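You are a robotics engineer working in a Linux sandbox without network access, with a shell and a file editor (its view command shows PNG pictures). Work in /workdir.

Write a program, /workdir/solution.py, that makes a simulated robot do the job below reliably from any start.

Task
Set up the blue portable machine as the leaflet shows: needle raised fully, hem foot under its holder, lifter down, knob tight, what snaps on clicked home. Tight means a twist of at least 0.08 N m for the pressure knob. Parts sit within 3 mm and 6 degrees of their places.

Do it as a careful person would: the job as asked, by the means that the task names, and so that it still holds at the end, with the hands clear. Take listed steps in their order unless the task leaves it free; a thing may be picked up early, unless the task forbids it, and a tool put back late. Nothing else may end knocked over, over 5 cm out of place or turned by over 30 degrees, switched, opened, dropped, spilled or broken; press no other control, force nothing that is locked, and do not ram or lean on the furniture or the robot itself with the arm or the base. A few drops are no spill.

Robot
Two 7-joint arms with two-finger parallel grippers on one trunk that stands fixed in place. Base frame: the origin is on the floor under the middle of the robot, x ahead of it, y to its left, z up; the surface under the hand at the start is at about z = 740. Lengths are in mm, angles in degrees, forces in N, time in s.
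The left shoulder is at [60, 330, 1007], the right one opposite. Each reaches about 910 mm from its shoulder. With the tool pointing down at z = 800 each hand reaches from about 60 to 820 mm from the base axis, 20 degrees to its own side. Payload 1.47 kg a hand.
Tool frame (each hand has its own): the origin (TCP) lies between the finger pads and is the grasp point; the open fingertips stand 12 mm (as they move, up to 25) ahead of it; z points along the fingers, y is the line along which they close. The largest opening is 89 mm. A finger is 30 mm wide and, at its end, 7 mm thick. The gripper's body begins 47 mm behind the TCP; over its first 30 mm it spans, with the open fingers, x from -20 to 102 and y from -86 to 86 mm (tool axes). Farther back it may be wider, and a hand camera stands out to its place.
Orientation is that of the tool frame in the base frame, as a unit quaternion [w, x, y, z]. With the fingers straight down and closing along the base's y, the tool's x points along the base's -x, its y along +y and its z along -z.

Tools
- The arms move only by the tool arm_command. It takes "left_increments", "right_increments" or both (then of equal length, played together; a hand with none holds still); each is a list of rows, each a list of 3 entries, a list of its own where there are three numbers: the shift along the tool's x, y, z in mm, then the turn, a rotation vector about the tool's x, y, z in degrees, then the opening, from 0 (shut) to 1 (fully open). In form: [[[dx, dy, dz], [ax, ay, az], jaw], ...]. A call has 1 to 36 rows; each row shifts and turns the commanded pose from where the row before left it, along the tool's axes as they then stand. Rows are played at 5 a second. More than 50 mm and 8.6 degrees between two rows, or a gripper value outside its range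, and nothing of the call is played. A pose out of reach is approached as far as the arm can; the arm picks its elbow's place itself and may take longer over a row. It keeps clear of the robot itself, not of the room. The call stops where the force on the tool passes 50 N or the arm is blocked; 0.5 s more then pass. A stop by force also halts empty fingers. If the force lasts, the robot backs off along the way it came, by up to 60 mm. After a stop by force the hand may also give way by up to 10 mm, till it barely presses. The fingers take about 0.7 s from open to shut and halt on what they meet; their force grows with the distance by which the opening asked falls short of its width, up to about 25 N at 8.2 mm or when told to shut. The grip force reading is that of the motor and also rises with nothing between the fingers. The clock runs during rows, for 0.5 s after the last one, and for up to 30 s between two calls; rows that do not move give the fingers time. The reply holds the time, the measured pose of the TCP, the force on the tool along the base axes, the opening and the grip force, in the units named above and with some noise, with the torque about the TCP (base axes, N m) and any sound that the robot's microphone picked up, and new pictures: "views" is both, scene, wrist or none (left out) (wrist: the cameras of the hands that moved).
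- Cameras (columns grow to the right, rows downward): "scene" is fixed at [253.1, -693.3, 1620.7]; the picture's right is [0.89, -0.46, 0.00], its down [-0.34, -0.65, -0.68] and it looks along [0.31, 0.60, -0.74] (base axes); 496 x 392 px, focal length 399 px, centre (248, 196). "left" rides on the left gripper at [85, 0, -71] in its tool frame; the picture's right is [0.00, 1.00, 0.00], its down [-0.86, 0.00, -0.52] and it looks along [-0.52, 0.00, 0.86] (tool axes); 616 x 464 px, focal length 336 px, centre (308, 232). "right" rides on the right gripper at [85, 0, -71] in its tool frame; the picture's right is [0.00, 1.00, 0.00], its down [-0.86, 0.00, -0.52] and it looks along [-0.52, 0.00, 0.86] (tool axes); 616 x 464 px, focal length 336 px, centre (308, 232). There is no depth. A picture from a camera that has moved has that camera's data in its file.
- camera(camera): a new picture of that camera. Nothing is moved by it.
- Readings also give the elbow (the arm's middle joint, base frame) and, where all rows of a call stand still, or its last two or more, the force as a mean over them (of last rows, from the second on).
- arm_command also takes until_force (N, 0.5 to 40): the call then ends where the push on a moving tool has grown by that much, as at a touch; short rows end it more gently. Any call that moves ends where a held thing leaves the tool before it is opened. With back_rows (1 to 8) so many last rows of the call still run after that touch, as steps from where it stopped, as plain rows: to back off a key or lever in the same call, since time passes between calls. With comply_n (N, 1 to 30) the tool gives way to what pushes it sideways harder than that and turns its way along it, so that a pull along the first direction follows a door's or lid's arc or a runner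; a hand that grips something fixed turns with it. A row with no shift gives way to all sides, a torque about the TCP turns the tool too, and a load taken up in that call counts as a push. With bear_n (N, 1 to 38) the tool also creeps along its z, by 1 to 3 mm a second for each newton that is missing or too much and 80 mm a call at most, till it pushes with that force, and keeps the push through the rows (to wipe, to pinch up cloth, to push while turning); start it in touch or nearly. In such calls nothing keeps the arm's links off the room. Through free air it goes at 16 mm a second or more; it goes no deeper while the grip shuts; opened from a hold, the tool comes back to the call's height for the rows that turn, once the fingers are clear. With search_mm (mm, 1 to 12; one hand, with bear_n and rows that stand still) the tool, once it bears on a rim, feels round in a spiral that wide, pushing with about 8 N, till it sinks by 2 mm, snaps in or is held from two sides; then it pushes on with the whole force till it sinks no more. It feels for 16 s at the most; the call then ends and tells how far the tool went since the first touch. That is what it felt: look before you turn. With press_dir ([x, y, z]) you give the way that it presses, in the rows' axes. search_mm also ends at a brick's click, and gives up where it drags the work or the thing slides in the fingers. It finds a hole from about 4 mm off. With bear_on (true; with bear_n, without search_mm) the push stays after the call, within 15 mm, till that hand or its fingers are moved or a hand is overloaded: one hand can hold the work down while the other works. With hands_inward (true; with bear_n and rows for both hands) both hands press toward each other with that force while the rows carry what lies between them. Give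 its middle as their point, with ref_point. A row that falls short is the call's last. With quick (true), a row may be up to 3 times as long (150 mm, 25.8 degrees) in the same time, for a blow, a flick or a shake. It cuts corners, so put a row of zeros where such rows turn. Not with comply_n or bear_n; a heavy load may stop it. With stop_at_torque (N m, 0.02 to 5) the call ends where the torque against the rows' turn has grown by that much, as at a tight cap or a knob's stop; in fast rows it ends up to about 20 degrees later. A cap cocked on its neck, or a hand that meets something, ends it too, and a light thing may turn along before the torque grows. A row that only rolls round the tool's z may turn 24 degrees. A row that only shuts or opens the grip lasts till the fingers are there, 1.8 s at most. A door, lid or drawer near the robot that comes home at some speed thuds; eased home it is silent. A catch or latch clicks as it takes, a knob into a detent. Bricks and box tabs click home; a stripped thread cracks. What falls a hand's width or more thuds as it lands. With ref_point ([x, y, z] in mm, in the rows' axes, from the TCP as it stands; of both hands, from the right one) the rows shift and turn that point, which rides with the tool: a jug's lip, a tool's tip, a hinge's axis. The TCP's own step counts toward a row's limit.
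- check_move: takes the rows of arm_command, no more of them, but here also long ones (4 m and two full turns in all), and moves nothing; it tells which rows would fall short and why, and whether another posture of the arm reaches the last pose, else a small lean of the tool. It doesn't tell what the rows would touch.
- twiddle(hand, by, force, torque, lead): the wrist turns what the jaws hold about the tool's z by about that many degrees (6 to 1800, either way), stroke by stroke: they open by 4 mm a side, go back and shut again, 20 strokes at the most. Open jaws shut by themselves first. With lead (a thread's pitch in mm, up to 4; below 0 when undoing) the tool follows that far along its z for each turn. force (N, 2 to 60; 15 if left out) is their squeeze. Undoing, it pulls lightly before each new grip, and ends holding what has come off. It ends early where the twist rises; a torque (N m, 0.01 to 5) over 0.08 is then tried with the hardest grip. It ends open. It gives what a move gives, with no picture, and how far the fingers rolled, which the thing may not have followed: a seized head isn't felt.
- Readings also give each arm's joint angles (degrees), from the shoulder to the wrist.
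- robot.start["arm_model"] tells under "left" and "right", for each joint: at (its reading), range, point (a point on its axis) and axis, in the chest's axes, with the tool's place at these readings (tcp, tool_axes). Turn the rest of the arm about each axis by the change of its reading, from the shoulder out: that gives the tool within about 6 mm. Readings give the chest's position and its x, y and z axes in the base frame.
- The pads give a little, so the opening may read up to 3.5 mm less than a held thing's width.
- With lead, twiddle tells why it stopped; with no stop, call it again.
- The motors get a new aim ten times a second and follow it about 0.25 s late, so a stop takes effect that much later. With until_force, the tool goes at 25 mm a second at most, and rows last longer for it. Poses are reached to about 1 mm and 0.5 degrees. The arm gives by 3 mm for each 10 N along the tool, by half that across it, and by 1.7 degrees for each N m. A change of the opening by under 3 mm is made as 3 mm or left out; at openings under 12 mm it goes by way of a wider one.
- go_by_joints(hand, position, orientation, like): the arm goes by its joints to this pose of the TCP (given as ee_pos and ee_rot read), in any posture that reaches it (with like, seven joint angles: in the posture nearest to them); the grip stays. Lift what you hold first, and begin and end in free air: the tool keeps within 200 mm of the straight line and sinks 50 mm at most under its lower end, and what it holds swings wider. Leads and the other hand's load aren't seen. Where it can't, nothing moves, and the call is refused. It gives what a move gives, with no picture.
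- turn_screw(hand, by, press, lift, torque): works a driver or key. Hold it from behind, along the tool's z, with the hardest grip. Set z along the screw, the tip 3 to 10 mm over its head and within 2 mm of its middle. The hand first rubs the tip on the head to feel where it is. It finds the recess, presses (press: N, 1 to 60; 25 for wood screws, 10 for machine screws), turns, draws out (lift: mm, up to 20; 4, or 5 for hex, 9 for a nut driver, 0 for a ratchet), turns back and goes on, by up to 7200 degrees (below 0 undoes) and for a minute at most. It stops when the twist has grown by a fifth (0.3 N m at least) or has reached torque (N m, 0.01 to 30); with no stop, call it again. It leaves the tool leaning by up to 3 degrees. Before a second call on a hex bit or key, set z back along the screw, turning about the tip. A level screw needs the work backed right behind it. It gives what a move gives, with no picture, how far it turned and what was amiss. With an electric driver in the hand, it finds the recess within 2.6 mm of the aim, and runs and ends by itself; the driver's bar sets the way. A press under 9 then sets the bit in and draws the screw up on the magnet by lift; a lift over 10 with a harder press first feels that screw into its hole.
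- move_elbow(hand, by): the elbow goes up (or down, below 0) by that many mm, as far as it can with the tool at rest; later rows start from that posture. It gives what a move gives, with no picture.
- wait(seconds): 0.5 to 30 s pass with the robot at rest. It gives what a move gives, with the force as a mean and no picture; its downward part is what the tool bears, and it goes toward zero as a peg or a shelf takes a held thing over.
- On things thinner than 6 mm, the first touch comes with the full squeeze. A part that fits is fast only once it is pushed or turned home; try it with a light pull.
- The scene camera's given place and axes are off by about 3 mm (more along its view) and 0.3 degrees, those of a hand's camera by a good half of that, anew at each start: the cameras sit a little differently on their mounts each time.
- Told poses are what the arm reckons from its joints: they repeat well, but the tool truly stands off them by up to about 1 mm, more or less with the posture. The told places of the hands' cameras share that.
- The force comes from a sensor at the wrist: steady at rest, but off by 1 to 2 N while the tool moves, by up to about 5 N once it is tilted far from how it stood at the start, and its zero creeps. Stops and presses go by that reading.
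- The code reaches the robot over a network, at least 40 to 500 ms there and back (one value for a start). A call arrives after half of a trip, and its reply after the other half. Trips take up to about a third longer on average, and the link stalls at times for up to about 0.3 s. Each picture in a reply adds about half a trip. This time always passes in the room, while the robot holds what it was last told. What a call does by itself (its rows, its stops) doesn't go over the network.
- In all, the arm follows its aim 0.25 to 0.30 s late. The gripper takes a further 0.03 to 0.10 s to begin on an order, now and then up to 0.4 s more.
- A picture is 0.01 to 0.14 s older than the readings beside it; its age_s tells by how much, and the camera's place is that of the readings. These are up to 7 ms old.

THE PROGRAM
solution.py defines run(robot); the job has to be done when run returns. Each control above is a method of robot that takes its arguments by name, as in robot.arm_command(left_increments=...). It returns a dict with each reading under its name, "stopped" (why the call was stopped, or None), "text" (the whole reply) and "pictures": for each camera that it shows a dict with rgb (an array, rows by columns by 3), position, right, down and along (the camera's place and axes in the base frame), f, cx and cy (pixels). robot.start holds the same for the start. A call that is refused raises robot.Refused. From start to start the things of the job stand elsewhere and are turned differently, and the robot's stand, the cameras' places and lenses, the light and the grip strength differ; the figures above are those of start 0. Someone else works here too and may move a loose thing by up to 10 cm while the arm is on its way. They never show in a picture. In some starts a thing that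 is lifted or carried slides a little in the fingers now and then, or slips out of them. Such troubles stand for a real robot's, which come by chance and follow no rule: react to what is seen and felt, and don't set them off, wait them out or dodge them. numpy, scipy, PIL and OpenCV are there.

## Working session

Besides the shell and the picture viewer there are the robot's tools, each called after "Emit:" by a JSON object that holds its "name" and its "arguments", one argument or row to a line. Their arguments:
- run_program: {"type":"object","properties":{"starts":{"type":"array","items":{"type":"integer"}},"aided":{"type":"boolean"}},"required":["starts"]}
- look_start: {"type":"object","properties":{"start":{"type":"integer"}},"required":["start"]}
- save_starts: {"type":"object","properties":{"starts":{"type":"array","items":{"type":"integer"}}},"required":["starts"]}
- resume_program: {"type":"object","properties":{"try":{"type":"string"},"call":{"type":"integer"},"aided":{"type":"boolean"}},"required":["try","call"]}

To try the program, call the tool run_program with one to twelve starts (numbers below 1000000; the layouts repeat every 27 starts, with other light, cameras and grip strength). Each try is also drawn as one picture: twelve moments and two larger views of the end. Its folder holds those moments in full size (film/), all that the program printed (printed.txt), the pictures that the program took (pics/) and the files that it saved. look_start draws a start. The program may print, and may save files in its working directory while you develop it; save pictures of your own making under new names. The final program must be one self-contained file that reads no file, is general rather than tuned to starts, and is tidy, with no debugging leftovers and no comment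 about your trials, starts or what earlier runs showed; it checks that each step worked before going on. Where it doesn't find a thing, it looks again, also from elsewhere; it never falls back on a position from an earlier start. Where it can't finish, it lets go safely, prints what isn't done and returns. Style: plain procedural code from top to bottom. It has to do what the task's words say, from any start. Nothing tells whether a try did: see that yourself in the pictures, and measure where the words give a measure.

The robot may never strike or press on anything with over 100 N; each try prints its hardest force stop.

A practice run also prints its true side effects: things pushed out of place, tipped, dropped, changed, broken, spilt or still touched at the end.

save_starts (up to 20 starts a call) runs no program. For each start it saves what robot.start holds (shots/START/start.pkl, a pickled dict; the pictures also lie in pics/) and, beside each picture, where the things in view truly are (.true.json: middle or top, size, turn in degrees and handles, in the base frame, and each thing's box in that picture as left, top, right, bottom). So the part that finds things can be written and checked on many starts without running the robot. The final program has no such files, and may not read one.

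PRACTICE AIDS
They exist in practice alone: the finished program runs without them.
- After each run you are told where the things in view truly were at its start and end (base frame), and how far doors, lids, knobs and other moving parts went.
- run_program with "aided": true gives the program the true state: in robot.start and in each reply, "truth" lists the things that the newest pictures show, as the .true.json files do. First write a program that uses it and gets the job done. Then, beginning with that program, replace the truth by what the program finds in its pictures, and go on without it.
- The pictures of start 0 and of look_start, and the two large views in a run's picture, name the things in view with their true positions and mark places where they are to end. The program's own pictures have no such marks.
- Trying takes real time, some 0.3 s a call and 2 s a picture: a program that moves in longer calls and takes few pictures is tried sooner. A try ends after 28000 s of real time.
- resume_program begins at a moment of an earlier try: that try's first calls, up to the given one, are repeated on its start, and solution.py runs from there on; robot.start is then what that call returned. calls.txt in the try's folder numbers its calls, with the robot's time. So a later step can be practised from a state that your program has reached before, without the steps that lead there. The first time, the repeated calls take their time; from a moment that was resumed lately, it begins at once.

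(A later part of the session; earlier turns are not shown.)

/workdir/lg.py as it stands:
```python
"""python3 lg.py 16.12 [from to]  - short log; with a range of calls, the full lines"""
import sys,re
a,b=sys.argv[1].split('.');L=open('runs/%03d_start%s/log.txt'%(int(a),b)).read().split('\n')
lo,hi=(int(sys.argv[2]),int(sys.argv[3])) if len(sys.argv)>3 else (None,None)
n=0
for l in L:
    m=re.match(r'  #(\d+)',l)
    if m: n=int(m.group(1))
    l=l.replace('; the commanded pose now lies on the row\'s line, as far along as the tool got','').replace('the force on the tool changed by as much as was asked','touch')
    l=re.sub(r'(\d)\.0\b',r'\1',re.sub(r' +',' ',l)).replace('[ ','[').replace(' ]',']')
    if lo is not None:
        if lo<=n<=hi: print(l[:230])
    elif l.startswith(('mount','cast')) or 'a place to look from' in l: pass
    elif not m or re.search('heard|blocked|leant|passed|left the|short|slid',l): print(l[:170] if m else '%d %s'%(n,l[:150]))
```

Emit:
{"name": "run_program", "arguments": {
  "starts": [35,37,43,44,45,49,51,57,60,101]
}}

```text
start 35: the program ran to its end; ended at 1247 s after 806 calls; force stops 0; side effects: none; picture: runs/045_start35/film.png
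truly, at the start (base frame, mm): bobbin case middle [615.0, 352.0, 750.0], turned -73.0 degrees; wound bobbin middle [626.0, 282.0, 750.0], turned -73.0 degrees; bed extension middle [411.0, 34.0, 765.0], turned -44.0 degrees; rolled hem foot middle [543.0, 331.0, 758.0], turned -73.0 degrees; spool felt middle [570.0, -252.0, 754.0], turned -102.0 degrees; cotton reel middle [692.0, -277.0, 765.0], turned -102.0 degrees; spool felt middle [556.0, -315.0, 754.0], turned -102.0 degrees; cotton reel middle [679.0, -340.0, 765.0], turned -102.0 degrees; hook cover middle [483.0, 394.0, 752.0], turned 174.0 degrees; unwound bobbin middle [569.0, 264.0, 750.0], turned -73.0 degrees; pressure knob middle [681.0, 281.0, 752.0], turned -73.0 degrees; spool post middle [751.0, -289.0, 784.0], turned -102.0 degrees; spool cap middle [630.0, -264.0, 751.0], turned -102.0 degrees; spool post middle [741.0, -338.0, 784.0], turned -102.0 degrees; spool cap middle [617.0, -328.0, 751.0], turned -102.0 degrees; balance wheel middle [698.0, -189.0, 926.0], turned to -0.0 degrees (shut 0.0, open 200.0)
truly, at the end (base frame, mm): bed extension middle [677.0, 156.0, 777.0], turned -90.0 degrees; rolled hem foot middle [690.0, 86.0, 805.0], turned -90.0 degrees; spool felt middle [699.0, -87.0, 995.0], turned -45.0 degrees; cotton reel middle [699.0, -33.0, 1018.0], turned 165.0 degrees; cotton reel middle [700.0, -87.0, 1018.0], turned -70.0 degrees; hook cover middle [643.0, 85.0, 804.0], turned -90.0 degrees; unwound bobbin middle [694.0, -135.0, 986.0], turned -147.0 degrees; pressure knob middle [699.0, 89.0, 988.0], turned -60.0 degrees; spool cap middle [700.0, -87.0, 1047.0], turned -87.0 degrees; spool cap middle [699.0, -33.0, 1047.0], turned -79.0 degrees; balance wheel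 middle [699.0, -189.0, 926.0], turned to 99.5 degrees (shut 0.0, open 200.0); hook parts tray middle [635.0, 321.0, 748.0], turned -73.0 degrees; spool parts tray middle [649.0, -314.0, 748.0], turned -102.0 degrees
truly, parts that move: balance wheel turns from 0 (shut) to 200 (open) degrees: -0 at the start, -0 to 99.6 on the way, 99.5 at the end; foot lifter turns from 0 (shut) to 50 (open) degrees: 0.1 at the start, 0.1 to 49.9 on the way, 49.9 at the end; needle rod slides from -1 (shut) to 21 (open) mm: -0 at the start, -0 to -0 on the way, -0 at the end; foot holder slides from 0 (shut) to 9 (open) mm: 0 at the start, 0 to 0.1 on the way, 0.1 at the end

start 37: the program ran to its end; ended at 1152 s after 808 calls; force stops 0; side effects: none; picture: runs/045_start37/film.png
truly, at the start (base frame, mm): bobbin case middle [548.0, 313.0, 750.0], turned -83.0 degrees; wound bobbin middle [547.0, 243.0, 750.0], turned -83.0 degrees; bed extension middle [427.0, -97.0, 765.0], turned -177.0 degrees; rolled hem foot middle [473.0, 305.0, 758.0], turned -83.0 degrees; spool felt middle [586.0, -314.0, 754.0], turned -105.0 degrees; cotton reel middle [706.0, -347.0, 765.0], turned -105.0 degrees; spool felt middle [569.0, -377.0, 754.0], turned -105.0 degrees; cotton reel middle [689.0, -410.0, 765.0], turned -105.0 degrees; hook cover middle [827.0, 82.0, 746.0], turned -67.0 degrees; unwound bobbin middle [488.0, 235.0, 750.0], turned -83.0 degrees; pressure knob middle [601.0, 232.0, 752.0], turned -83.0 degrees; spool post middle [764.0, -363.0, 784.0], turned -105.0 degrees; spool cap middle [646.0, -331.0, 751.0], turned -105.0 degrees; spool post middle [751.0, -411.0, 784.0], turned -105.0 degrees; spool cap middle [629.0, -393.0, 751.0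], turned -105.0 degrees; balance wheel middle [648.0, -239.0, 926.0], turned to -0.0 degrees (shut 0.0, open 200.0)
truly, at the end (base frame, mm): bed extension middle [627.0, 106.0, 777.0], turned -90.0 degrees; rolled hem foot middle [640.0, 36.0, 805.0], turned -89.0 degrees; spool felt middle [650.0, -83.0, 995.0], turned -140.0 degrees; cotton reel middle [650.0, -83.0, 1018.0], turned 163.0 degrees; spool felt middle [650.0, -137.0, 995.0], turned -127.0 degrees; cotton reel middle [650.0, -137.0, 1018.0], turned -71.0 degrees; hook cover middle [593.0, 35.0, 804.0], turned -90.0 degrees; unwound bobbin middle [643.0, -185.0, 986.0], turned -68.0 degrees; spool post middle [649.0, -137.0, 1017.0], turned -94.0 degrees; spool cap middle [649.0, -137.0, 1047.0], turned -88.0 degrees; spool post middle [649.0, -83.0, 1017.0], turned -100.0 degrees; spool cap middle [649.0, -83.0, 1047.0], turned -78.0 degrees; balance wheel middle [648.0, -239.0, 926.0], turned to 99.2 degrees (shut 0.0, open 200.0); hook parts tray middle [563.0, 280.0, 748.0], turned -83.0 degrees; portable machine middle [626.0, -46.0, 866.0], turned -90.0 degrees; foot lifter middle [628.0, -26.0, 855.0], turned to 50.0 degrees (shut 0.0, open 50.0)
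truly, parts that move: balance wheel turns from 0 (shut) to 200 (open) degrees: -0 at the start, -0 to 99.2 on the way, 99.2 at the end; foot lifter turns from 0 (shut) to 50 (open) degrees: 0.1 at the start, 0.1 to 50 on the way, 50 at the end; foot holder slides from 0 (shut) to 9 (open) mm: 0 at the start, 0 to 0.1 on the way, 0.1 at the end; needle rod slides from -1 (shut) to 21 (open) mm: -0 at the start, -0 to -0 on the way, -0 at the end

start 43: the program ran to its end; ended at 1509 s after 839 calls; force stops 0; side effects: none; picture: runs/045_start43/film.png
truly, at the start (base frame, mm): bobbin case middle [608.0, 327.0, 750.0], turned -74.0 degrees; wound bobbin middle [618.0, 257.0, 750.0], turned -74.0 degrees; bed extension middle [502.0, -144.0, 765.0], turned 127.0 degrees; rolled hem foot middle [535.0, 307.0, 758.0], turned -74.0 degrees; spool felt middle [496.0, -294.0, 754.0], turned -103.0 degrees; cotton reel middle [618.0, -323.0, 765.0], turned -103.0 degrees; spool felt middle [481.0, -357.0, 754.0], turned -103.0 degrees; cotton reel middle [603.0, -386.0, 765.0], turned -103.0 degrees; hook cover middle [490.0, 33.0, 746.0], turned 96.0 degrees; unwound bobbin middle [560.0, 240.0, 750.0], turned -74.0 degrees; pressure knob middle [672.0, 254.0, 752.0], turned -74.0 degrees; spool post middle [676.0, -336.0, 784.0], turned -103.0 degrees; spool cap middle [557.0, -308.0, 751.0], turned -103.0 degrees; spool post middle [665.0, -385.0, 784.0], turned -103.0 degrees; spool cap middle [542.0, -372.0, 751.0], turned -103.0 degrees; foot lifter middle [661.0, -26.0, 890.0], turned to 0.1 degrees (shut 0.0, open 50.0)
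truly, at the end (base frame, mm): bed extension middle [675.0, 105.0, 777.0], turned -90.0 degrees; rolled hem foot middle [688.0, 35.0, 805.0], turned -90.0 degrees; spool felt middle [699.0, -137.0, 995.0], turned 2.0 degrees; cotton reel middle [698.0, -84.0, 1018.0], turned -82.0 degrees; spool felt middle [699.0, -83.0, 995.0], turned -154.0 degrees; cotton reel middle [699.0, -137.0, 1019.0], turned -73.0 degrees; hook cover middle [641.0, 35.0, 804.0], turned -90.0 degrees; unwound bobbin middle [693.0, -185.0, 986.0], turned -73.0 degrees; pressure knob middle [697.0, 39.0, 988.0], turned -62.0 degrees; spool post middle [699.0, -137.0, 1018.0], turned -25.0 degrees; spool cap middle [698.0, -83.0, 1047.0], turned -53.0 degrees; spool post middle [698.0, -83.0, 1017.0], turned -77.0 degrees; spool cap middle [699.0, -137.0, 1047.0], turned -73.0 degrees; balance wheel middle [698.0, -240.0, 926.0], turned to 99.9 degrees (shut 0.0, open 200.0); spool parts tray middle [573.0, -359.0, 748.0], turned -103.0 degrees; hook parts tray middle [627.0, 296.0, 748.0], turned -74.0 degrees
truly, parts that move: foot lifter turns from 0 (shut) to 50 (open) degrees: 0.1 at the start, 0.1 to 49.9 on the way, 49.9 at the end; balance wheel turns from 0 (shut) to 200 (open) degrees: -0 at the start, -0 to 99.9 on the way, 99.9 at the end; needle rod slides from -1 (shut) to 21 (open) mm: -0 at the start, -0 to -0 on the way, -0 at the end; foot holder slides from 0 (shut) to 9 (open) mm: 0.1 at the start, 0.1 to 0.1 on the way, 0.1 at the end

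start 44: the program ran to its end; ended at 1209 s after 830 calls; force stops 0; side effects: none; picture: runs/045_start44/film.png
truly, at the start (base frame, mm): bobbin case middle [559.0, 367.0, 750.0], turned -102.0 degrees; wound bobbin middle [535.0, 300.0, 750.0], turned -102.0 degrees; bed extension middle [489.0, -32.0, 765.0], turned -126.0 degrees; rolled hem foot middle [485.0, 383.0, 758.0], turned -102.0 degrees; spool felt middle [576.0, -249.0, 754.0], turned -93.0 degrees; cotton reel middle [701.0, -254.0, 765.0], turned -93.0 degrees; spool felt middle [573.0, -314.0, 754.0], turned -93.0 degrees; cotton reel middle [698.0, -319.0, 765.0], turned -93.0 degrees; hook cover middle [664.0, 277.0, 756.0], turned 48.0 degrees; unwound bobbin middle [476.0, 312.0, 750.0], turned -102.0 degrees; pressure knob middle [582.0, 273.0, 752.0], turned -102.0 degrees; spool post middle [761.0, -257.0, 784.0], turned -93.0 degrees; spool cap middle [638.0, -251.0, 751.0], turned -93.0 degrees; spool post middle [759.0, -307.0, 784.0], turned -93.0 degrees; spool cap middle [635.0, -316.0, 751.0], turned -93.0 degrees; balance wheel middle [698.0, -190.0, 926.0], turned to -0.0 degrees (shut 0.0, open 200.0)
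truly, at the end (base frame, mm): bed extension middle [677.0, 155.0, 777.0], turned -90.0 degrees; rolled hem foot middle [689.0, 86.0, 805.0], turned -90.0 degrees; spool felt middle [699.0, -33.0, 995.0], turned -100.0 degrees; cotton reel middle [700.0, -33.0, 1018.0], turned 170.0 degrees; spool felt middle [700.0, -87.0, 995.0], turned -14.0 degrees; cotton reel middle [700.0, -87.0, 1018.0], turned -74.0 degrees; hook cover middle [643.0, 85.0, 804.0], turned -90.0 degrees; unwound bobbin middle [693.0, -135.0, 986.0], turned 180.0 degrees; pressure knob middle [699.0, 89.0, 988.0], turned -131.0 degrees; spool cap middle [699.0, -33.0, 1047.0], turned -69.0 degrees; balance wheel middle [698.0, -190.0, 926.0], turned to 99.9 degrees (shut 0.0, open 200.0); hook parts tray middle [562.0, 331.0, 748.0], turned -102.0 degrees; spool parts tray middle [664.0, -297.0, 748.0], turned -93.0 degrees
truly, parts that move: balance wheel turns from 0 (shut) to 200 (open) degrees: -0 at the start, -0 to 99.9 on the way, 99.9 at the end; foot lifter turns from 0 (shut) to 50 (open) degrees: 0.1 at the start, 0.1 to 49.9 on the way, 49.9 at the end; needle rod slides from -1 (shut) to 21 (open) mm: -0 at the start, -0 to -0 on the way, -0 at the end; foot holder slides from 0 (shut) to 9 (open) mm: 0 at the start, 0 to 0.1 on the way, 0.1 at the end

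start 45: the program ran to its end; ended at 3476 s after 1716 calls; force stops 0; side effects: none; picture: runs/045_start45/film.png
truly, at the start (base frame, mm): bobbin case middle [661.0, 230.0, 750.0], turned -89.0 degrees; wound bobbin middle [652.0, 160.0, 750.0], turned -89.0 degrees; bed extension middle [508.0, -218.0, 765.0], turned -119.0 degrees; rolled hem foot middle [585.0, 231.0, 758.0], turned -89.0 degrees; spool felt middle [626.0, -394.0, 754.0], turned -75.0 degrees; cotton reel middle [746.0, -362.0, 765.0], turned -75.0 degrees; spool felt middle [642.0, -457.0, 754.0], turned -75.0 degrees; cotton reel middle [763.0, -425.0, 765.0], turned -75.0 degrees; hook cover middle [595.0, 351.0, 746.0], turned -165.0 degrees; unwound bobbin middle [592.0, 160.0, 750.0], turned -89.0 degrees; pressure knob middle [704.0, 144.0, 752.0], turned -89.0 degrees; spool post middle [805.0, -347.0, 784.0], turned -75.0 degrees; spool cap middle [686.0, -378.0, 751.0], turned -75.0 degrees; spool post middle [817.0, -396.0, 784.0], turned -75.0 degrees; spool cap middle [702.0, -441.0, 751.0], turned -75.0 degrees; foot lifter middle [661.0, -76.0, 890.0], turned to 0.1 degrees (shut 0.0, open 50.0)
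truly, at the end (base frame, mm): bed extension middle [677.0, 56.0, 777.0], turned -90.0 degrees; cotton reel middle [699.0, -133.0, 1018.0], turned -81.0 degrees; cotton reel middle [701.0, -187.0, 1018.0], turned -85.0 degrees; hook cover middle [643.0, -15.0, 804.0], turned -90.0 degrees; unwound bobbin middle [694.0, -235.0, 986.0], turned -97.0 degrees; pressure knob middle [700.0, -11.0, 988.0], turned -84.0 degrees; spool cap middle [696.0, -130.0, 1061.0], turned -28.0 degrees; spool cap middle [700.0, -133.0, 1047.0], turned -71.0 degrees; balance wheel middle [699.0, -289.0, 926.0], turned to -0.0 degrees (shut 0.0, open 200.0); foot lifter middle [661.0, -76.0, 890.0], turned to 0.3 degrees (shut 0.0, open 50.0); portable machine middle [677.0, -96.0, 866.0], turned -90.0 degrees
truly, parts that move: foot lifter turns from 0 (shut) to 50 (open) degrees: 0.1 at the start, 0.1 to 0.3 on the way, 0.3 at the end; balance wheel turns from 0 (shut) to 200 (open) degrees: -0 at the start, -0 to -0 on the way, -0 at the end; needle rod slides from -1 (shut) to 21 (open) mm: -0 at the start, -0 to -0 on the way, -0 at the end; foot holder slides from 0 (shut) to 9 (open) mm: 0 at the start, 0 to 0.1 on the way, 0.1 at the end
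Trying again: the pressure knob does not stay where it was seen
Trying again: the pressure knob is not where it was seen
Trying again: the left spool cap is not quite in its place
Trying again: the left spool cap does not show in its place
Trying again: the right spool cap is not to be seen
Trying again: the right spool cap is not to be seen
Trying again: the right spool cap is not to be seen
Trying again: the right spool cap is not to be seen
Trying again: the right spool cap is not to be seen
Trying again: the right spool cap is not to be seen
Trying again: the right spool cap is not to be seen
Trying again: the right spool cap is not to be seen
Giving up: the right spool cap is not to be seen. Not done: right spool cap, needle, hem foot, lifter.

start 49: the program ran to its end; ended at 1342 s after 837 calls; force stops 0; side effects: none; picture: runs/045_start49/film.png
truly, at the start (base frame, mm): bobbin case middle [538.0, 468.0, 750.0], turned -108.0 degrees; wound bobbin middle [507.0, 404.0, 750.0], turned -108.0 degrees; bed extension middle [458.0, 156.0, 765.0], turned 3.0 degrees; rolled hem foot middle [466.0, 492.0, 758.0], turned -108.0 degrees; spool felt middle [482.0, -157.0, 754.0], turned -93.0 degrees; cotton reel middle [607.0, -163.0, 765.0], turned -93.0 degrees; spool felt middle [479.0, -222.0, 754.0], turned -93.0 degrees; cotton reel middle [604.0, -228.0, 765.0], turned -93.0 degrees; hook cover middle [463.0, 289.0, 746.0], turned -56.0 degrees; unwound bobbin middle [450.0, 423.0, 750.0], turned -108.0 degrees; pressure knob middle [551.0, 372.0, 752.0], turned -108.0 degrees; spool post middle [667.0, -167.0, 784.0], turned -93.0 degrees; spool cap middle [544.0, -160.0, 751.0], turned -93.0 degrees; spool post middle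 [665.0, -216.0, 784.0], turned -93.0 degrees; spool cap middle [541.0, -225.0, 751.0], turned -93.0 degrees; balance wheel middle [648.0, -90.0, 926.0], turned to -0.0 degrees (shut 0.0, open 200.0)
truly, at the end (base frame, mm): bed extension middle [621.0, 256.0, 777.0], turned -89.0 degrees; rolled hem foot middle [636.0, 187.0, 805.0], turned -89.0 degrees; cotton reel middle [648.0, 67.0, 1018.0], turned -105.0 degrees; cotton reel middle [648.0, 14.0, 1018.0], turned -78.0 degrees; hook cover middle [589.0, 185.0, 804.0], turned -89.0 degrees; unwound bobbin middle [643.0, -35.0, 986.0], turned 163.0 degrees; pressure knob middle [645.0, 189.0, 988.0], turned -122.0 degrees; spool cap middle [647.0, 67.0, 1047.0], turned -70.0 degrees; spool cap middle [648.0, 13.0, 1047.0], turned -21.0 degrees; balance wheel middle [648.0, -89.0, 926.0], turned to 100.2 degrees (shut 0.0, open 200.0); foot lifter middle [624.0, 123.0, 855.0], turned to 50.0 degrees (shut 0.0, open 50.0); foot holder middle [646.0, 186.0, 832.0], slid to 9.0 (shut 0.0, open 9.0); hook parts tray middle [537.0, 431.0, 748.0], turned -108.0 degrees; spool parts tray middle [570.0, -207.0, 748.0], turned -93.0 degrees; portable machine middle [623.0, 104.0, 866.0], turned -89.0 degrees
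truly, parts that move: balance wheel turns from 0 (shut) to 200 (open) degrees: -0 at the start, -0 to 100.2 on the way, 100.2 at the end; foot lifter turns from 0 (shut) to 50 (open) degrees: 0.1 at the start, 0.1 to 50 on the way, 50 at the end; needle rod slides from -1 (shut) to 21 (open) mm: -0 at the start, -0 to -0 on the way, -0 at the end; foot holder slides from 0 (shut) to 9 (open) mm: 0.1 at the start, 0.1 to 9 on the way, 9 at the end
Trying again: stopped in row 3 (right hand): the held thing left the tool; the commanded pose is now the measured one

start 51: the program ran to its end; ended at 1369 s after 854 calls; force stops 0; side effects: none; picture: runs/045_start51/film.png
truly, at the start (base frame, mm): bobbin case middle [556.0, 311.0, 750.0], turned -70.0 degrees; wound bobbin middle [571.0, 242.0, 750.0], turned -70.0 degrees; bed extension middle [456.0, -165.0, 765.0], turned 64.0 degrees; rolled hem foot middle [484.0, 286.0, 758.0], turned -70.0 degrees; spool felt middle [631.0, -349.0, 754.0], turned -110.0 degrees; cotton reel middle [749.0, -392.0, 765.0], turned -110.0 degrees; spool felt middle [609.0, -410.0, 754.0], turned -110.0 degrees; cotton reel middle [727.0, -453.0, 765.0], turned -110.0 degrees; hook cover middle [851.0, 73.0, 746.0], turned 135.0 degrees; unwound bobbin middle [514.0, 222.0, 750.0], turned -70.0 degrees; pressure knob middle [625.0, 244.0, 752.0], turned -70.0 degrees; spool post middle [805.0, -412.0, 784.0], turned -110.0 degrees; spool cap middle [689.0, -370.0, 751.0], turned -110.0 degrees; spool post middle [788.0, -459.0, 784.0], turned -110.0 degrees; spool cap middle [667.0, -431.0, 751.0], turned -110.0 degrees; foot lifter middle [661.0, -26.0, 890.0], turned to 0.1 degrees (shut 0.0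, open 50.0)
truly, at the end (base frame, mm): bed extension middle [675.0, 106.0, 777.0], turned -90.0 degrees; rolled hem foot middle [689.0, 36.0, 805.0], turned -90.0 degrees; spool felt middle [698.0, -82.0, 995.0], turned -118.0 degrees; cotton reel middle [699.0, -82.0, 1018.0], turned 171.0 degrees; spool felt middle [699.0, -138.0, 995.0], turned -49.0 degrees; cotton reel middle [699.0, -136.0, 1018.0], turned -77.0 degrees; hook cover middle [642.0, 35.0, 804.0], turned -90.0 degrees; unwound bobbin middle [693.0, -185.0, 986.0], turned -52.0 degrees; pressure knob middle [698.0, 39.0, 988.0], turned -41.0 degrees; spool cap middle [699.0, -137.0, 1047.0], turned -70.0 degrees; balance wheel middle [698.0, -239.0, 926.0], turned to 100.0 degrees (shut 0.0, open 200.0); hook parts tray middle [577.0, 282.0, 748.0], turned -70.0 degrees; portable machine middle [676.0, -46.0, 866.0], turned -90.0 degrees
truly, parts that move: foot lifter turns from 0 (shut) to 50 (open) degrees: 0.1 at the start, 0.1 to 49.9 on the way, 49.9 at the end; balance wheel turns from 0 (shut) to 200 (open) degrees: -0 at the start, -0 to 100 on the way, 100 at the end; needle rod slides from -1 (shut) to 21 (open) mm: -0 at the start, -0 to 20 on the way, 20 at the end; foot holder slides from 0 (shut) to 9 (open) mm: 0.1 at the start, 0.1 to 0.1 on the way, 0.1 at the end
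Trying again: the fingers met something on their way to the hook cover

start 57: the program ran to its end; ended at 3085 s after 1557 calls; force stops 0; side effects: none; picture: runs/045_start57/film.png
truly, at the start (base frame, mm): bobbin case middle [602.0, 412.0, 750.0], turned -100.0 degrees; wound bobbin middle [580.0, 345.0, 750.0], turned -100.0 degrees; bed extension middle [522.0, 60.0, 765.0], turned -179.0 degrees; rolled hem foot middle [528.0, 426.0, 758.0], turned -100.0 degrees; spool felt middle [464.0, -245.0, 754.0], turned -73.0 degrees; cotton reel middle [583.0, -209.0, 765.0], turned -73.0 degrees; spool felt middle [482.0, -308.0, 754.0], turned -73.0 degrees; cotton reel middle [602.0, -272.0, 765.0], turned -73.0 degrees; hook cover middle [845.0, 75.0, 746.0], turned -141.0 degrees; unwound bobbin middle [521.0, 355.0, 750.0], turned -100.0 degrees; pressure knob middle [628.0, 319.0, 752.0], turned -100.0 degrees; spool post middle [641.0, -192.0, 784.0], turned -73.0 degrees; spool cap middle [523.0, -228.0, 751.0], turned -73.0 degrees; spool post middle [655.0, -240.0, 784.0], turned -73.0 degrees; spool cap middle [542.0, -290.0, 751.0], turned -73.0 degrees; balance wheel middle [698.0, -140.0, 926.0], turned to -0.0 degrees (shut 0.0, open 200.0)
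truly, at the end (base frame, mm): bed extension middle [675.0, 206.0, 777.0], turned -90.0 degrees; rolled hem foot middle [528.0, 426.0, 758.0], turned -100.0 degrees; spool felt middle [699.0, 16.0, 995.0], turned -45.0 degrees; cotton reel middle [587.0, -183.0, 763.0], turned -31.0 degrees; spool felt middle [699.0, -37.0, 995.0], turned -97.0 degrees; cotton reel middle [602.0, -272.0, 765.0], turned -73.0 degrees; hook cover middle [642.0, 135.0, 804.0], turned -90.0 degrees; unwound bobbin middle [693.0, -85.0, 986.0], turned -178.0 degrees; pressure knob middle [698.0, 139.0, 988.0], turned -86.0 degrees; spool cap middle [523.0, -228.0, 751.0], turned -73.0 degrees; spool cap middle [541.0, -290.0, 751.0], turned -73.0 degrees; balance wheel middle [698.0, -139.0, 926.0], turned to -0.0 degrees (shut 0.0, open 200.0); foot lifter middle [660.0, 73.0, 890.0], turned to 0.3 degrees (shut 0.0, open 50.0); spool parts tray middle [562.0, -263.0, 748.0], turned -73.0 degrees; hook parts tray middle [605.0, 376.0, 748.0], turned -100.0 degrees
truly, parts that move: balance wheel turns from 0 (shut) to 200 (open) degrees: -0 at the start, -0 to -0 on the way, -0 at the end; foot lifter turns from 0 (shut) to 50 (open) degrees: 0.1 at the start, 0.1 to 0.3 on the way, 0.3 at the end; needle rod slides from -1 (shut) to 21 (open) mm: -0 at the start, -0 to -0 on the way, -0 at the end; foot holder slides from 0 (shut) to 9 (open) mm: 0 at the start, 0 to 0.1 on the way, 0.1 at the end
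Trying again: the red reel is not to be seen
Trying again: the red reel is not to be seen
Trying again: the red reel is not to be seen
Trying again: the red reel is not to be seen
Trying again: the red reel is not to be seen
Trying again: the red reel is not to be seen
Trying again: the red reel is not to be seen
Trying again: the red reel is not to be seen
Giving up: the red reel is not to be seen. Not done: red reel, yellow reel, left spool cap, right spool cap, needle, hem foot, lifter.

start 60: the program ran to its end; ended at 1294 s after 811 calls; force stops 0; side effects: none; picture: runs/045_start60/film.png
truly, at the start (base frame, mm): bobbin case middle [564.0, 325.0, 750.0], turned -82.0 degrees; wound bobbin middle [564.0, 255.0, 750.0], turned -82.0 degrees; bed extension middle [426.0, -125.0, 765.0], turned 164.0 degrees; rolled hem foot middle [489.0, 316.0, 758.0], turned -82.0 degrees; spool felt middle [442.0, -397.0, 754.0], turned -70.0 degrees; cotton reel middle [559.0, -353.0, 765.0], turned -70.0 degrees; spool felt middle [465.0, -458.0, 754.0], turned -70.0 degrees; cotton reel middle [582.0, -414.0, 765.0], turned -70.0 degrees; hook cover middle [421.0, 35.0, 746.0], turned 2.0 degrees; unwound bobbin middle [504.0, 246.0, 750.0], turned -82.0 degrees; pressure knob middle [618.0, 245.0, 752.0], turned -82.0 degrees; spool post middle [616.0, -332.0, 784.0], turned -70.0 degrees; spool cap middle [500.0, -375.0, 751.0], turned -70.0 degrees; spool post middle [633.0, -379.0, 784.0], turned -70.0 degrees; spool cap middle [523.0, -436.0, 751.0], turned -70.0 degrees; balance wheel middle [648.0, -239.0, 926.0], turned to -0.0 degrees (shut 0.0, open 200.0)
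truly, at the end (base frame, mm): bed extension middle [626.0, 106.0, 777.0], turned -90.0 degrees; rolled hem foot middle [639.0, 35.0, 805.0], turned -91.0 degrees; spool felt middle [648.0, -84.0, 995.0], turned -123.0 degrees; cotton reel middle [649.0, -83.0, 1018.0], turned -40.0 degrees; spool felt middle [649.0, -137.0, 995.0], turned -80.0 degrees; cotton reel middle [648.0, -138.0, 1018.0], turned -48.0 degrees; hook cover middle [592.0, 35.0, 804.0], turned -90.0 degrees; unwound bobbin middle [642.0, -185.0, 986.0], turned -43.0 degrees; pressure knob middle [649.0, 39.0, 988.0], turned -70.0 degrees; spool post middle [648.0, -83.0, 1017.0], turned -66.0 degrees; spool cap middle [648.0, -137.0, 1047.0], turned -16.0 degrees; spool post middle [648.0, -137.0, 1017.0], turned -88.0 degrees; spool cap middle [648.0, -83.0, 1047.0], turned -90.0 degrees; balance wheel middle [647.0, -240.0, 926.0], turned to 100.5 degrees (shut 0.0, open 200.0); spool parts tray middle [542.0, -408.0, 748.0], turned -70.0 degrees; hook parts tray middle [579.0, 292.0, 748.0], turned -82.0 degrees
truly, parts that move: balance wheel turns from 0 (shut) to 200 (open) degrees: -0 at the start, -0 to 100.5 on the way, 100.5 at the end; foot lifter turns from 0 (shut) to 50 (open) degrees: 0.1 at the start, 0.1 to 50 on the way, 50 at the end; foot holder slides from 0 (shut) to 9 (open) mm: 0 at the start, 0 to 9 on the way, 9 at the end; needle rod slides from -1 (shut) to 21 (open) mm: -0 at the start, -0 to -0 on the way, -0 at the end
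Trying again: the wound bobbin does not stay where it was seen
Trying again: the wound bobbin is not where it was seen

start 101: the program ran to its end; ended at 1424 s after 958 calls; force stops 0; side effects: none; picture: runs/045_start101/film.png
truly, at the start (base frame, mm): bobbin case middle [571.0, 412.0, 750.0], turned -95.0 degrees; wound bobbin middle [555.0, 344.0, 750.0], turned -95.0 degrees; bed extension middle [428.0, 99.0, 765.0], turned -146.0 degrees; rolled hem foot middle [496.0, 421.0, 758.0], turned -95.0 degrees; spool felt middle [595.0, -296.0, 754.0], turned -65.0 degrees; cotton reel middle [709.0, -243.0, 765.0], turned -65.0 degrees; spool felt middle [623.0, -355.0, 754.0], turned -65.0 degrees; cotton reel middle [736.0, -302.0, 765.0], turned -65.0 degrees; unwound bobbin middle [495.0, 349.0, 750.0], turned -95.0 degrees; pressure knob middle [605.0, 322.0, 752.0], turned -95.0 degrees; spool post middle [763.0, -218.0, 784.0], turned -65.0 degrees; spool cap middle [652.0, -270.0, 751.0], turned -65.0 degrees; spool post middle [784.0, -263.0, 784.0], turned -65.0 degrees; spool cap middle [679.0, -329.0, 751.0], turned -65.0 degrees; foot lifter middle [611.0, 73.0, 890.0], turned to 0.1 degrees (shut 0.0, open 50.0); needle rod middle [637.0, 134.0, 846.0], slid to -0.0 (shut -1.0, open 21.0)
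truly, at the end (base frame, mm): bed extension middle [626.0, 206.0, 777.0], turned -90.0 degrees; rolled hem foot middle [639.0, 136.0, 805.0], turned -90.0 degrees; cotton reel middle [650.0, 18.0, 1018.0], turned -82.0 degrees; cotton reel middle [650.0, -36.0, 1018.0], turned -46.0 degrees; hook cover middle [593.0, 135.0, 804.0], turned -90.0 degrees; unwound bobbin middle [643.0, -85.0, 986.0], turned -180.0 degrees; pressure knob middle [649.0, 139.0, 988.0], turned -147.0 degrees; spool cap middle [649.0, -37.0, 1047.0], turned -45.0 degrees; spool cap middle [649.0, 17.0, 1047.0], turned -35.0 degrees; balance wheel middle [648.0, -139.0, 926.0], turned to 99.9 degrees (shut 0.0, open 200.0); foot holder middle [650.0, 136.0, 832.0], slid to 9.0 (shut 0.0, open 9.0); foot lifter middle [627.0, 73.0, 855.0], turned to 49.9 degrees (shut 0.0, open 50.0); hook parts tray middle [578.0, 377.0, 748.0], turned -95.0 degrees
truly, parts that move: foot lifter turns from 0 (shut) to 50 (open) degrees: 0.1 at the start, 0.1 to 49.9 on the way, 49.9 at the end; needle rod slides from -1 (shut) to 21 (open) mm: -0 at the start, -0 to -0 on the way, -0 at the end; balance wheel turns from 0 (shut) to 200 (open) degrees: -0 at the start, -0 to 99.9 on the way, 99.9 at the end; foot holder slides from 0 (shut) to 9 (open) mm: 0.1 at the start, 0.1 to 9 on the way, 9 at the end
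A view is left out: no arm reaches a place to look from
Trying again: the right spool cap is not quite in its place
```

```bash
cd /workdir && python3 sm.py 45 2>&1 | head -60; python3 lg.py 45.45 | grep -n -i "cap" | head -80
```

```text
-- 35
  hook cover 93 t 139 | 117 regrip | 119 moved [0. -0.1 0.2 1.4 10. -0.1] 0.76
  hem foot 751 t 1171 | [-0.5 0. 0. 0. 0. 0. ]
  END t 1247 | 
-- 37
  hook cover 89 t 124 | 110 regrip
  hem foot 750 t 1082 | [0. 0. 0. 0. 0. 0.]
  END t 1152 | 
-- 43
  hook cover 88 t 151 | 111 regrip
  bed extension 166 t 284 | 186 regrip
  hem foot 777 t 1412 | [-0.5 -1. 0. 0. 0. 0. ]
  END t 1509 | 
-- 44
  hook cover 86 t 122 | 102 regrip
  hem foot 747 t 1102 | 766 regrip | [-1. 0. 0. 0. 0. 0.]
  END t 1208 | 
-- 45
  hook cover 94 t 140 | 118 regrip
  pressure knob 258 t 384 | 268 the pressure knob does not stay where it was seen | 271 the pressure knob is not where it was seen
  left spool cap 652 t 1067 | 708 the left spool cap is not quite in its place | 716 the left spool cap does not show in its place
  right spool cap 771 t 1263 | 875 the right spool cap is not to be seen | 981 the right spool cap is not to be seen | 1084 the right spool cap is not to be seen | 1192 the right spool cap is not to be seen | 1297 the right spool cap is not to be seen | 1402 the right spool cap is not to be seen | 1507 the right spool cap is not to be seen | 1608 the right spool cap is not to be seen | 1714 Giving up: the right spool cap is not to be seen. Not done: right spool cap, needle, hem foot, lifter.
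  END t 3476 | 
-- 49
  hook cover 97 t 151 | 119 regrip
  left spool post 427 t 759 | 468 stopped in row 3 (right hand): the held thing left the tool
  hem foot 774 t 1249 | [0. 0.5 0. 0. 0. 0. ]
  END t 1342 | 
-- 51
  hook cover 94 t 149 | 123 the fingers met something on their way to the hook cover | 151 regrip
  right spool post 509 t 871 | 534 moved [-0.2 -0. -9.2 0. 0.1 0. ] 0.94 | 537 moved [-0.2 0. -9. 0.1 0.2 -0. ] 0.85 | gauged 10.9
  hem foot 801 t 1297 | [-1. -0.5 0. 0. 0. 0. ]
  END t 1369 | 
-- 57
  hook cover 90 t 130 | 135 regrip
  red reel 601 t 950 | 707 the red reel is not to be seen | 814 the red reel is not to be seen | 922 the red reel is not to be seen | 1025 the red reel is not to be seen | 1125 the red reel is not to be seen | 1227 the red reel is not to be seen | 1337 the red reel is not to be seen | 1448 the red reel is not to be seen | 1553 Giving up: the red reel is not to be seen. Not done: red reel, yellow reel, left spool cap, right spool cap, n
  END t 3085 | 
-- 60
  wound bobbin 53 t 92 | 63 the wound bobbin does not stay where it was seen | 66 the wound bobbin is not where it was seen
  hook cover 97 t 149 | 116 regrip | 144 moved [3. 0.2 -3.7 0.4 -5.9 -0.3] 0.96 | 147 moved [3.3 -0.1 -4.6 -0.2 -4. 0.4] 0.89
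  left spool post 413 t 715 | 434 moved [0.1 0.1 -20.9 0. 0. 0. ] 0.86 | 437 moved [-0. -0. -21.1 -0. 0.1 0. ] 0.92 | gauged 24.0
  hem foot 752 t 1210 | [0.5 0. 0. 0. 0. 0. ]
  END t 1294 | 
-- 101
  hook cover 98 t 131 | 0 A view is left out: no arm reaches a place to look from | 138 regrip | 140 moved [-6.2 0.3 -0.6 -0.4 -0. 0.7] 1.00
  right spool cap 760 t 1166 | 816 the right spool cap is not quite in its place
  hem foot 868 t 1304 | [-2. -2. 0. 0. 0. 2.] | [-3. -0.5 0. 0. 0. 0. ] | [1. 0. 0. 0. 0. 0.]
  END t 1424 | 
5:20 notice 4.9s post(803,-348,748|0 0.96) cap(701,-441,747|0 0.87) felt(626,-394,750|0 0.86) felt(642,-456,751|0 0.84) post(816,-396,748|0 0.83) reel(745,
135:424 notice 0.8s post(816,-396,748|0 0.96) post(804,-349,749|0 0.96) cap(704,-440,750|0 0.84) reel(747,-363,746|0 0.82 red) reel(763,-425,745|0 0.82 yellow
151:462 notice 0.7s post(804,-348,748|0 0.98) reel(763,-425,744|0 0.86 yellow) reel(747,-363,745|0 0.83 red) cap(704,-439,751|0 0.82) cap(689,-378,751|0 0.80)
171:499 notice 1.2s felt(643,-458,747|0 0.85) felt(626,-394,750|0 0.80) cap(682,-379,748|0 0.79) cap(697,-440,749|0 0.76)
186:539 notice 1.1s cap(698,-442,749|0 0.82) felt(642,-457,750|0 0.80) cap(683,-381,747|0 0.77) reel(746,-363,744|0 0.69 red)
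201:577 notice 1.0s reel(762,-425,745|0 0.83 yellow) reel(746,-363,745|0 0.82 red) cap(701,-439,748|0 0.74) cap(686,-379,744|0 0.72)
217:618 notice 0.8s reel(763,-426,744|0 0.82 yellow) cap(703,-441,749|0 0.78) cap(687,-381,749|0 0.72)
232:652 ===== fit left spool cap call 652 t 1067 cpu 70
235:656 begin_at the left spool cap 0.3s ('right', 'cost 21', 'head -9 lean 39', [-9, 24, -2, 134, -4, -17, 4])
236:658 notice 0.9s cap(700,-441,748|0 0.91) cap(686,-379,744|0 0.76)
237:658 locate cap [701.9 -442. 744. -0. -0. -0.] 0.83 
238:661 locate cap [702.3 -442.1 744. -0. 0. -0.] 0.72 
240:675 begin_at the place of the left spool cap 0.6s ('right', 'cost 17', 'head -2 lean 40', [23, 2, -1, 106, -27, 37, 42])
248:690 begin_at the place of the left spool cap 0.1s ('right', 'cost 13', 'head -2 lean 40', [28, 2, -6, 106, -26, 37, 41])
251:698 begin_at the place of the left spool cap 0.1s ('right', 'cost 13', 'head -2 lean 40', [28, 2, -5, 107, -27, 37, 42])
254:706 begin_at the place of the left spool cap 0.1s ('right', 'cost 13', 'head -2 lean 40', [27, 3, -5, 106, -27, 37, 42])
256:708 NOT FITTED left spool cap [-0.4 -0.1 3.7 -0.1 -0.1 0.] clicks 5
257:708 !! Trying again: the left spool cap is not quite in its place
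259:714 begin_at the place of the left spool cap 0.1s ('right', 'cost 54', 'head -2 lean 40', [25, 3, -2, 106, -27, 37, 42])
260:716 inspect the left spool cap does not show in its place 0.22
261:716 !! Trying again: the left spool cap does not show in its place
263:727 begin_at the left spool cap 0.4s ('right', 'cost 42', 'head -19 lean 40', [9, 26, 4, 127, 69, -23, -42])
264:729 notice 1.2s cap(684,-378,748|0 0.89)
265:729 locate cap [685.7 -379.3 744. -0. -0. -0.] 0.76 
266:732 locate cap [686.1 -379.2 744. -0. 0. -0.] 0.80 
268:745 begin_at the place of the left spool cap 0.7s ('right', 'cost 27', 'head 37 lean 40', [17, 3, -5, 106, 28, 37, -43])
281:769 begin_at the place of the left spool cap 0.1s ('right', 'cost 52', 'head 37 lean 39', [14, 3, -3, 106, 28, 37, -43])
283:771 fitted left spool cap [0. -0.5 -1.3 0.1 -0.2 0.] clicks 7
284:771 ===== fit right spool cap call 771 t 1263 cpu 78
311:875 !! Trying again: the right spool cap is not to be seen
338:981 !! Trying again: the right spool cap is not to be seen
365:1084 !! Trying again: the right spool cap is not to be seen
392:1192 !! Trying again: the right spool cap is not to be seen
419:1297 !! Trying again: the right spool cap is not to be seen
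445:1402 !! Trying again: the right spool cap is not to be seen
471:1507 !! Trying again: the right spool cap is not to be seen
497:1608 !! Trying again: the right spool cap is not to be seen
526:1714 !! Giving up: the right spool cap is not to be seen. Not done: right spool cap, needle, hem foot, lifter.
```

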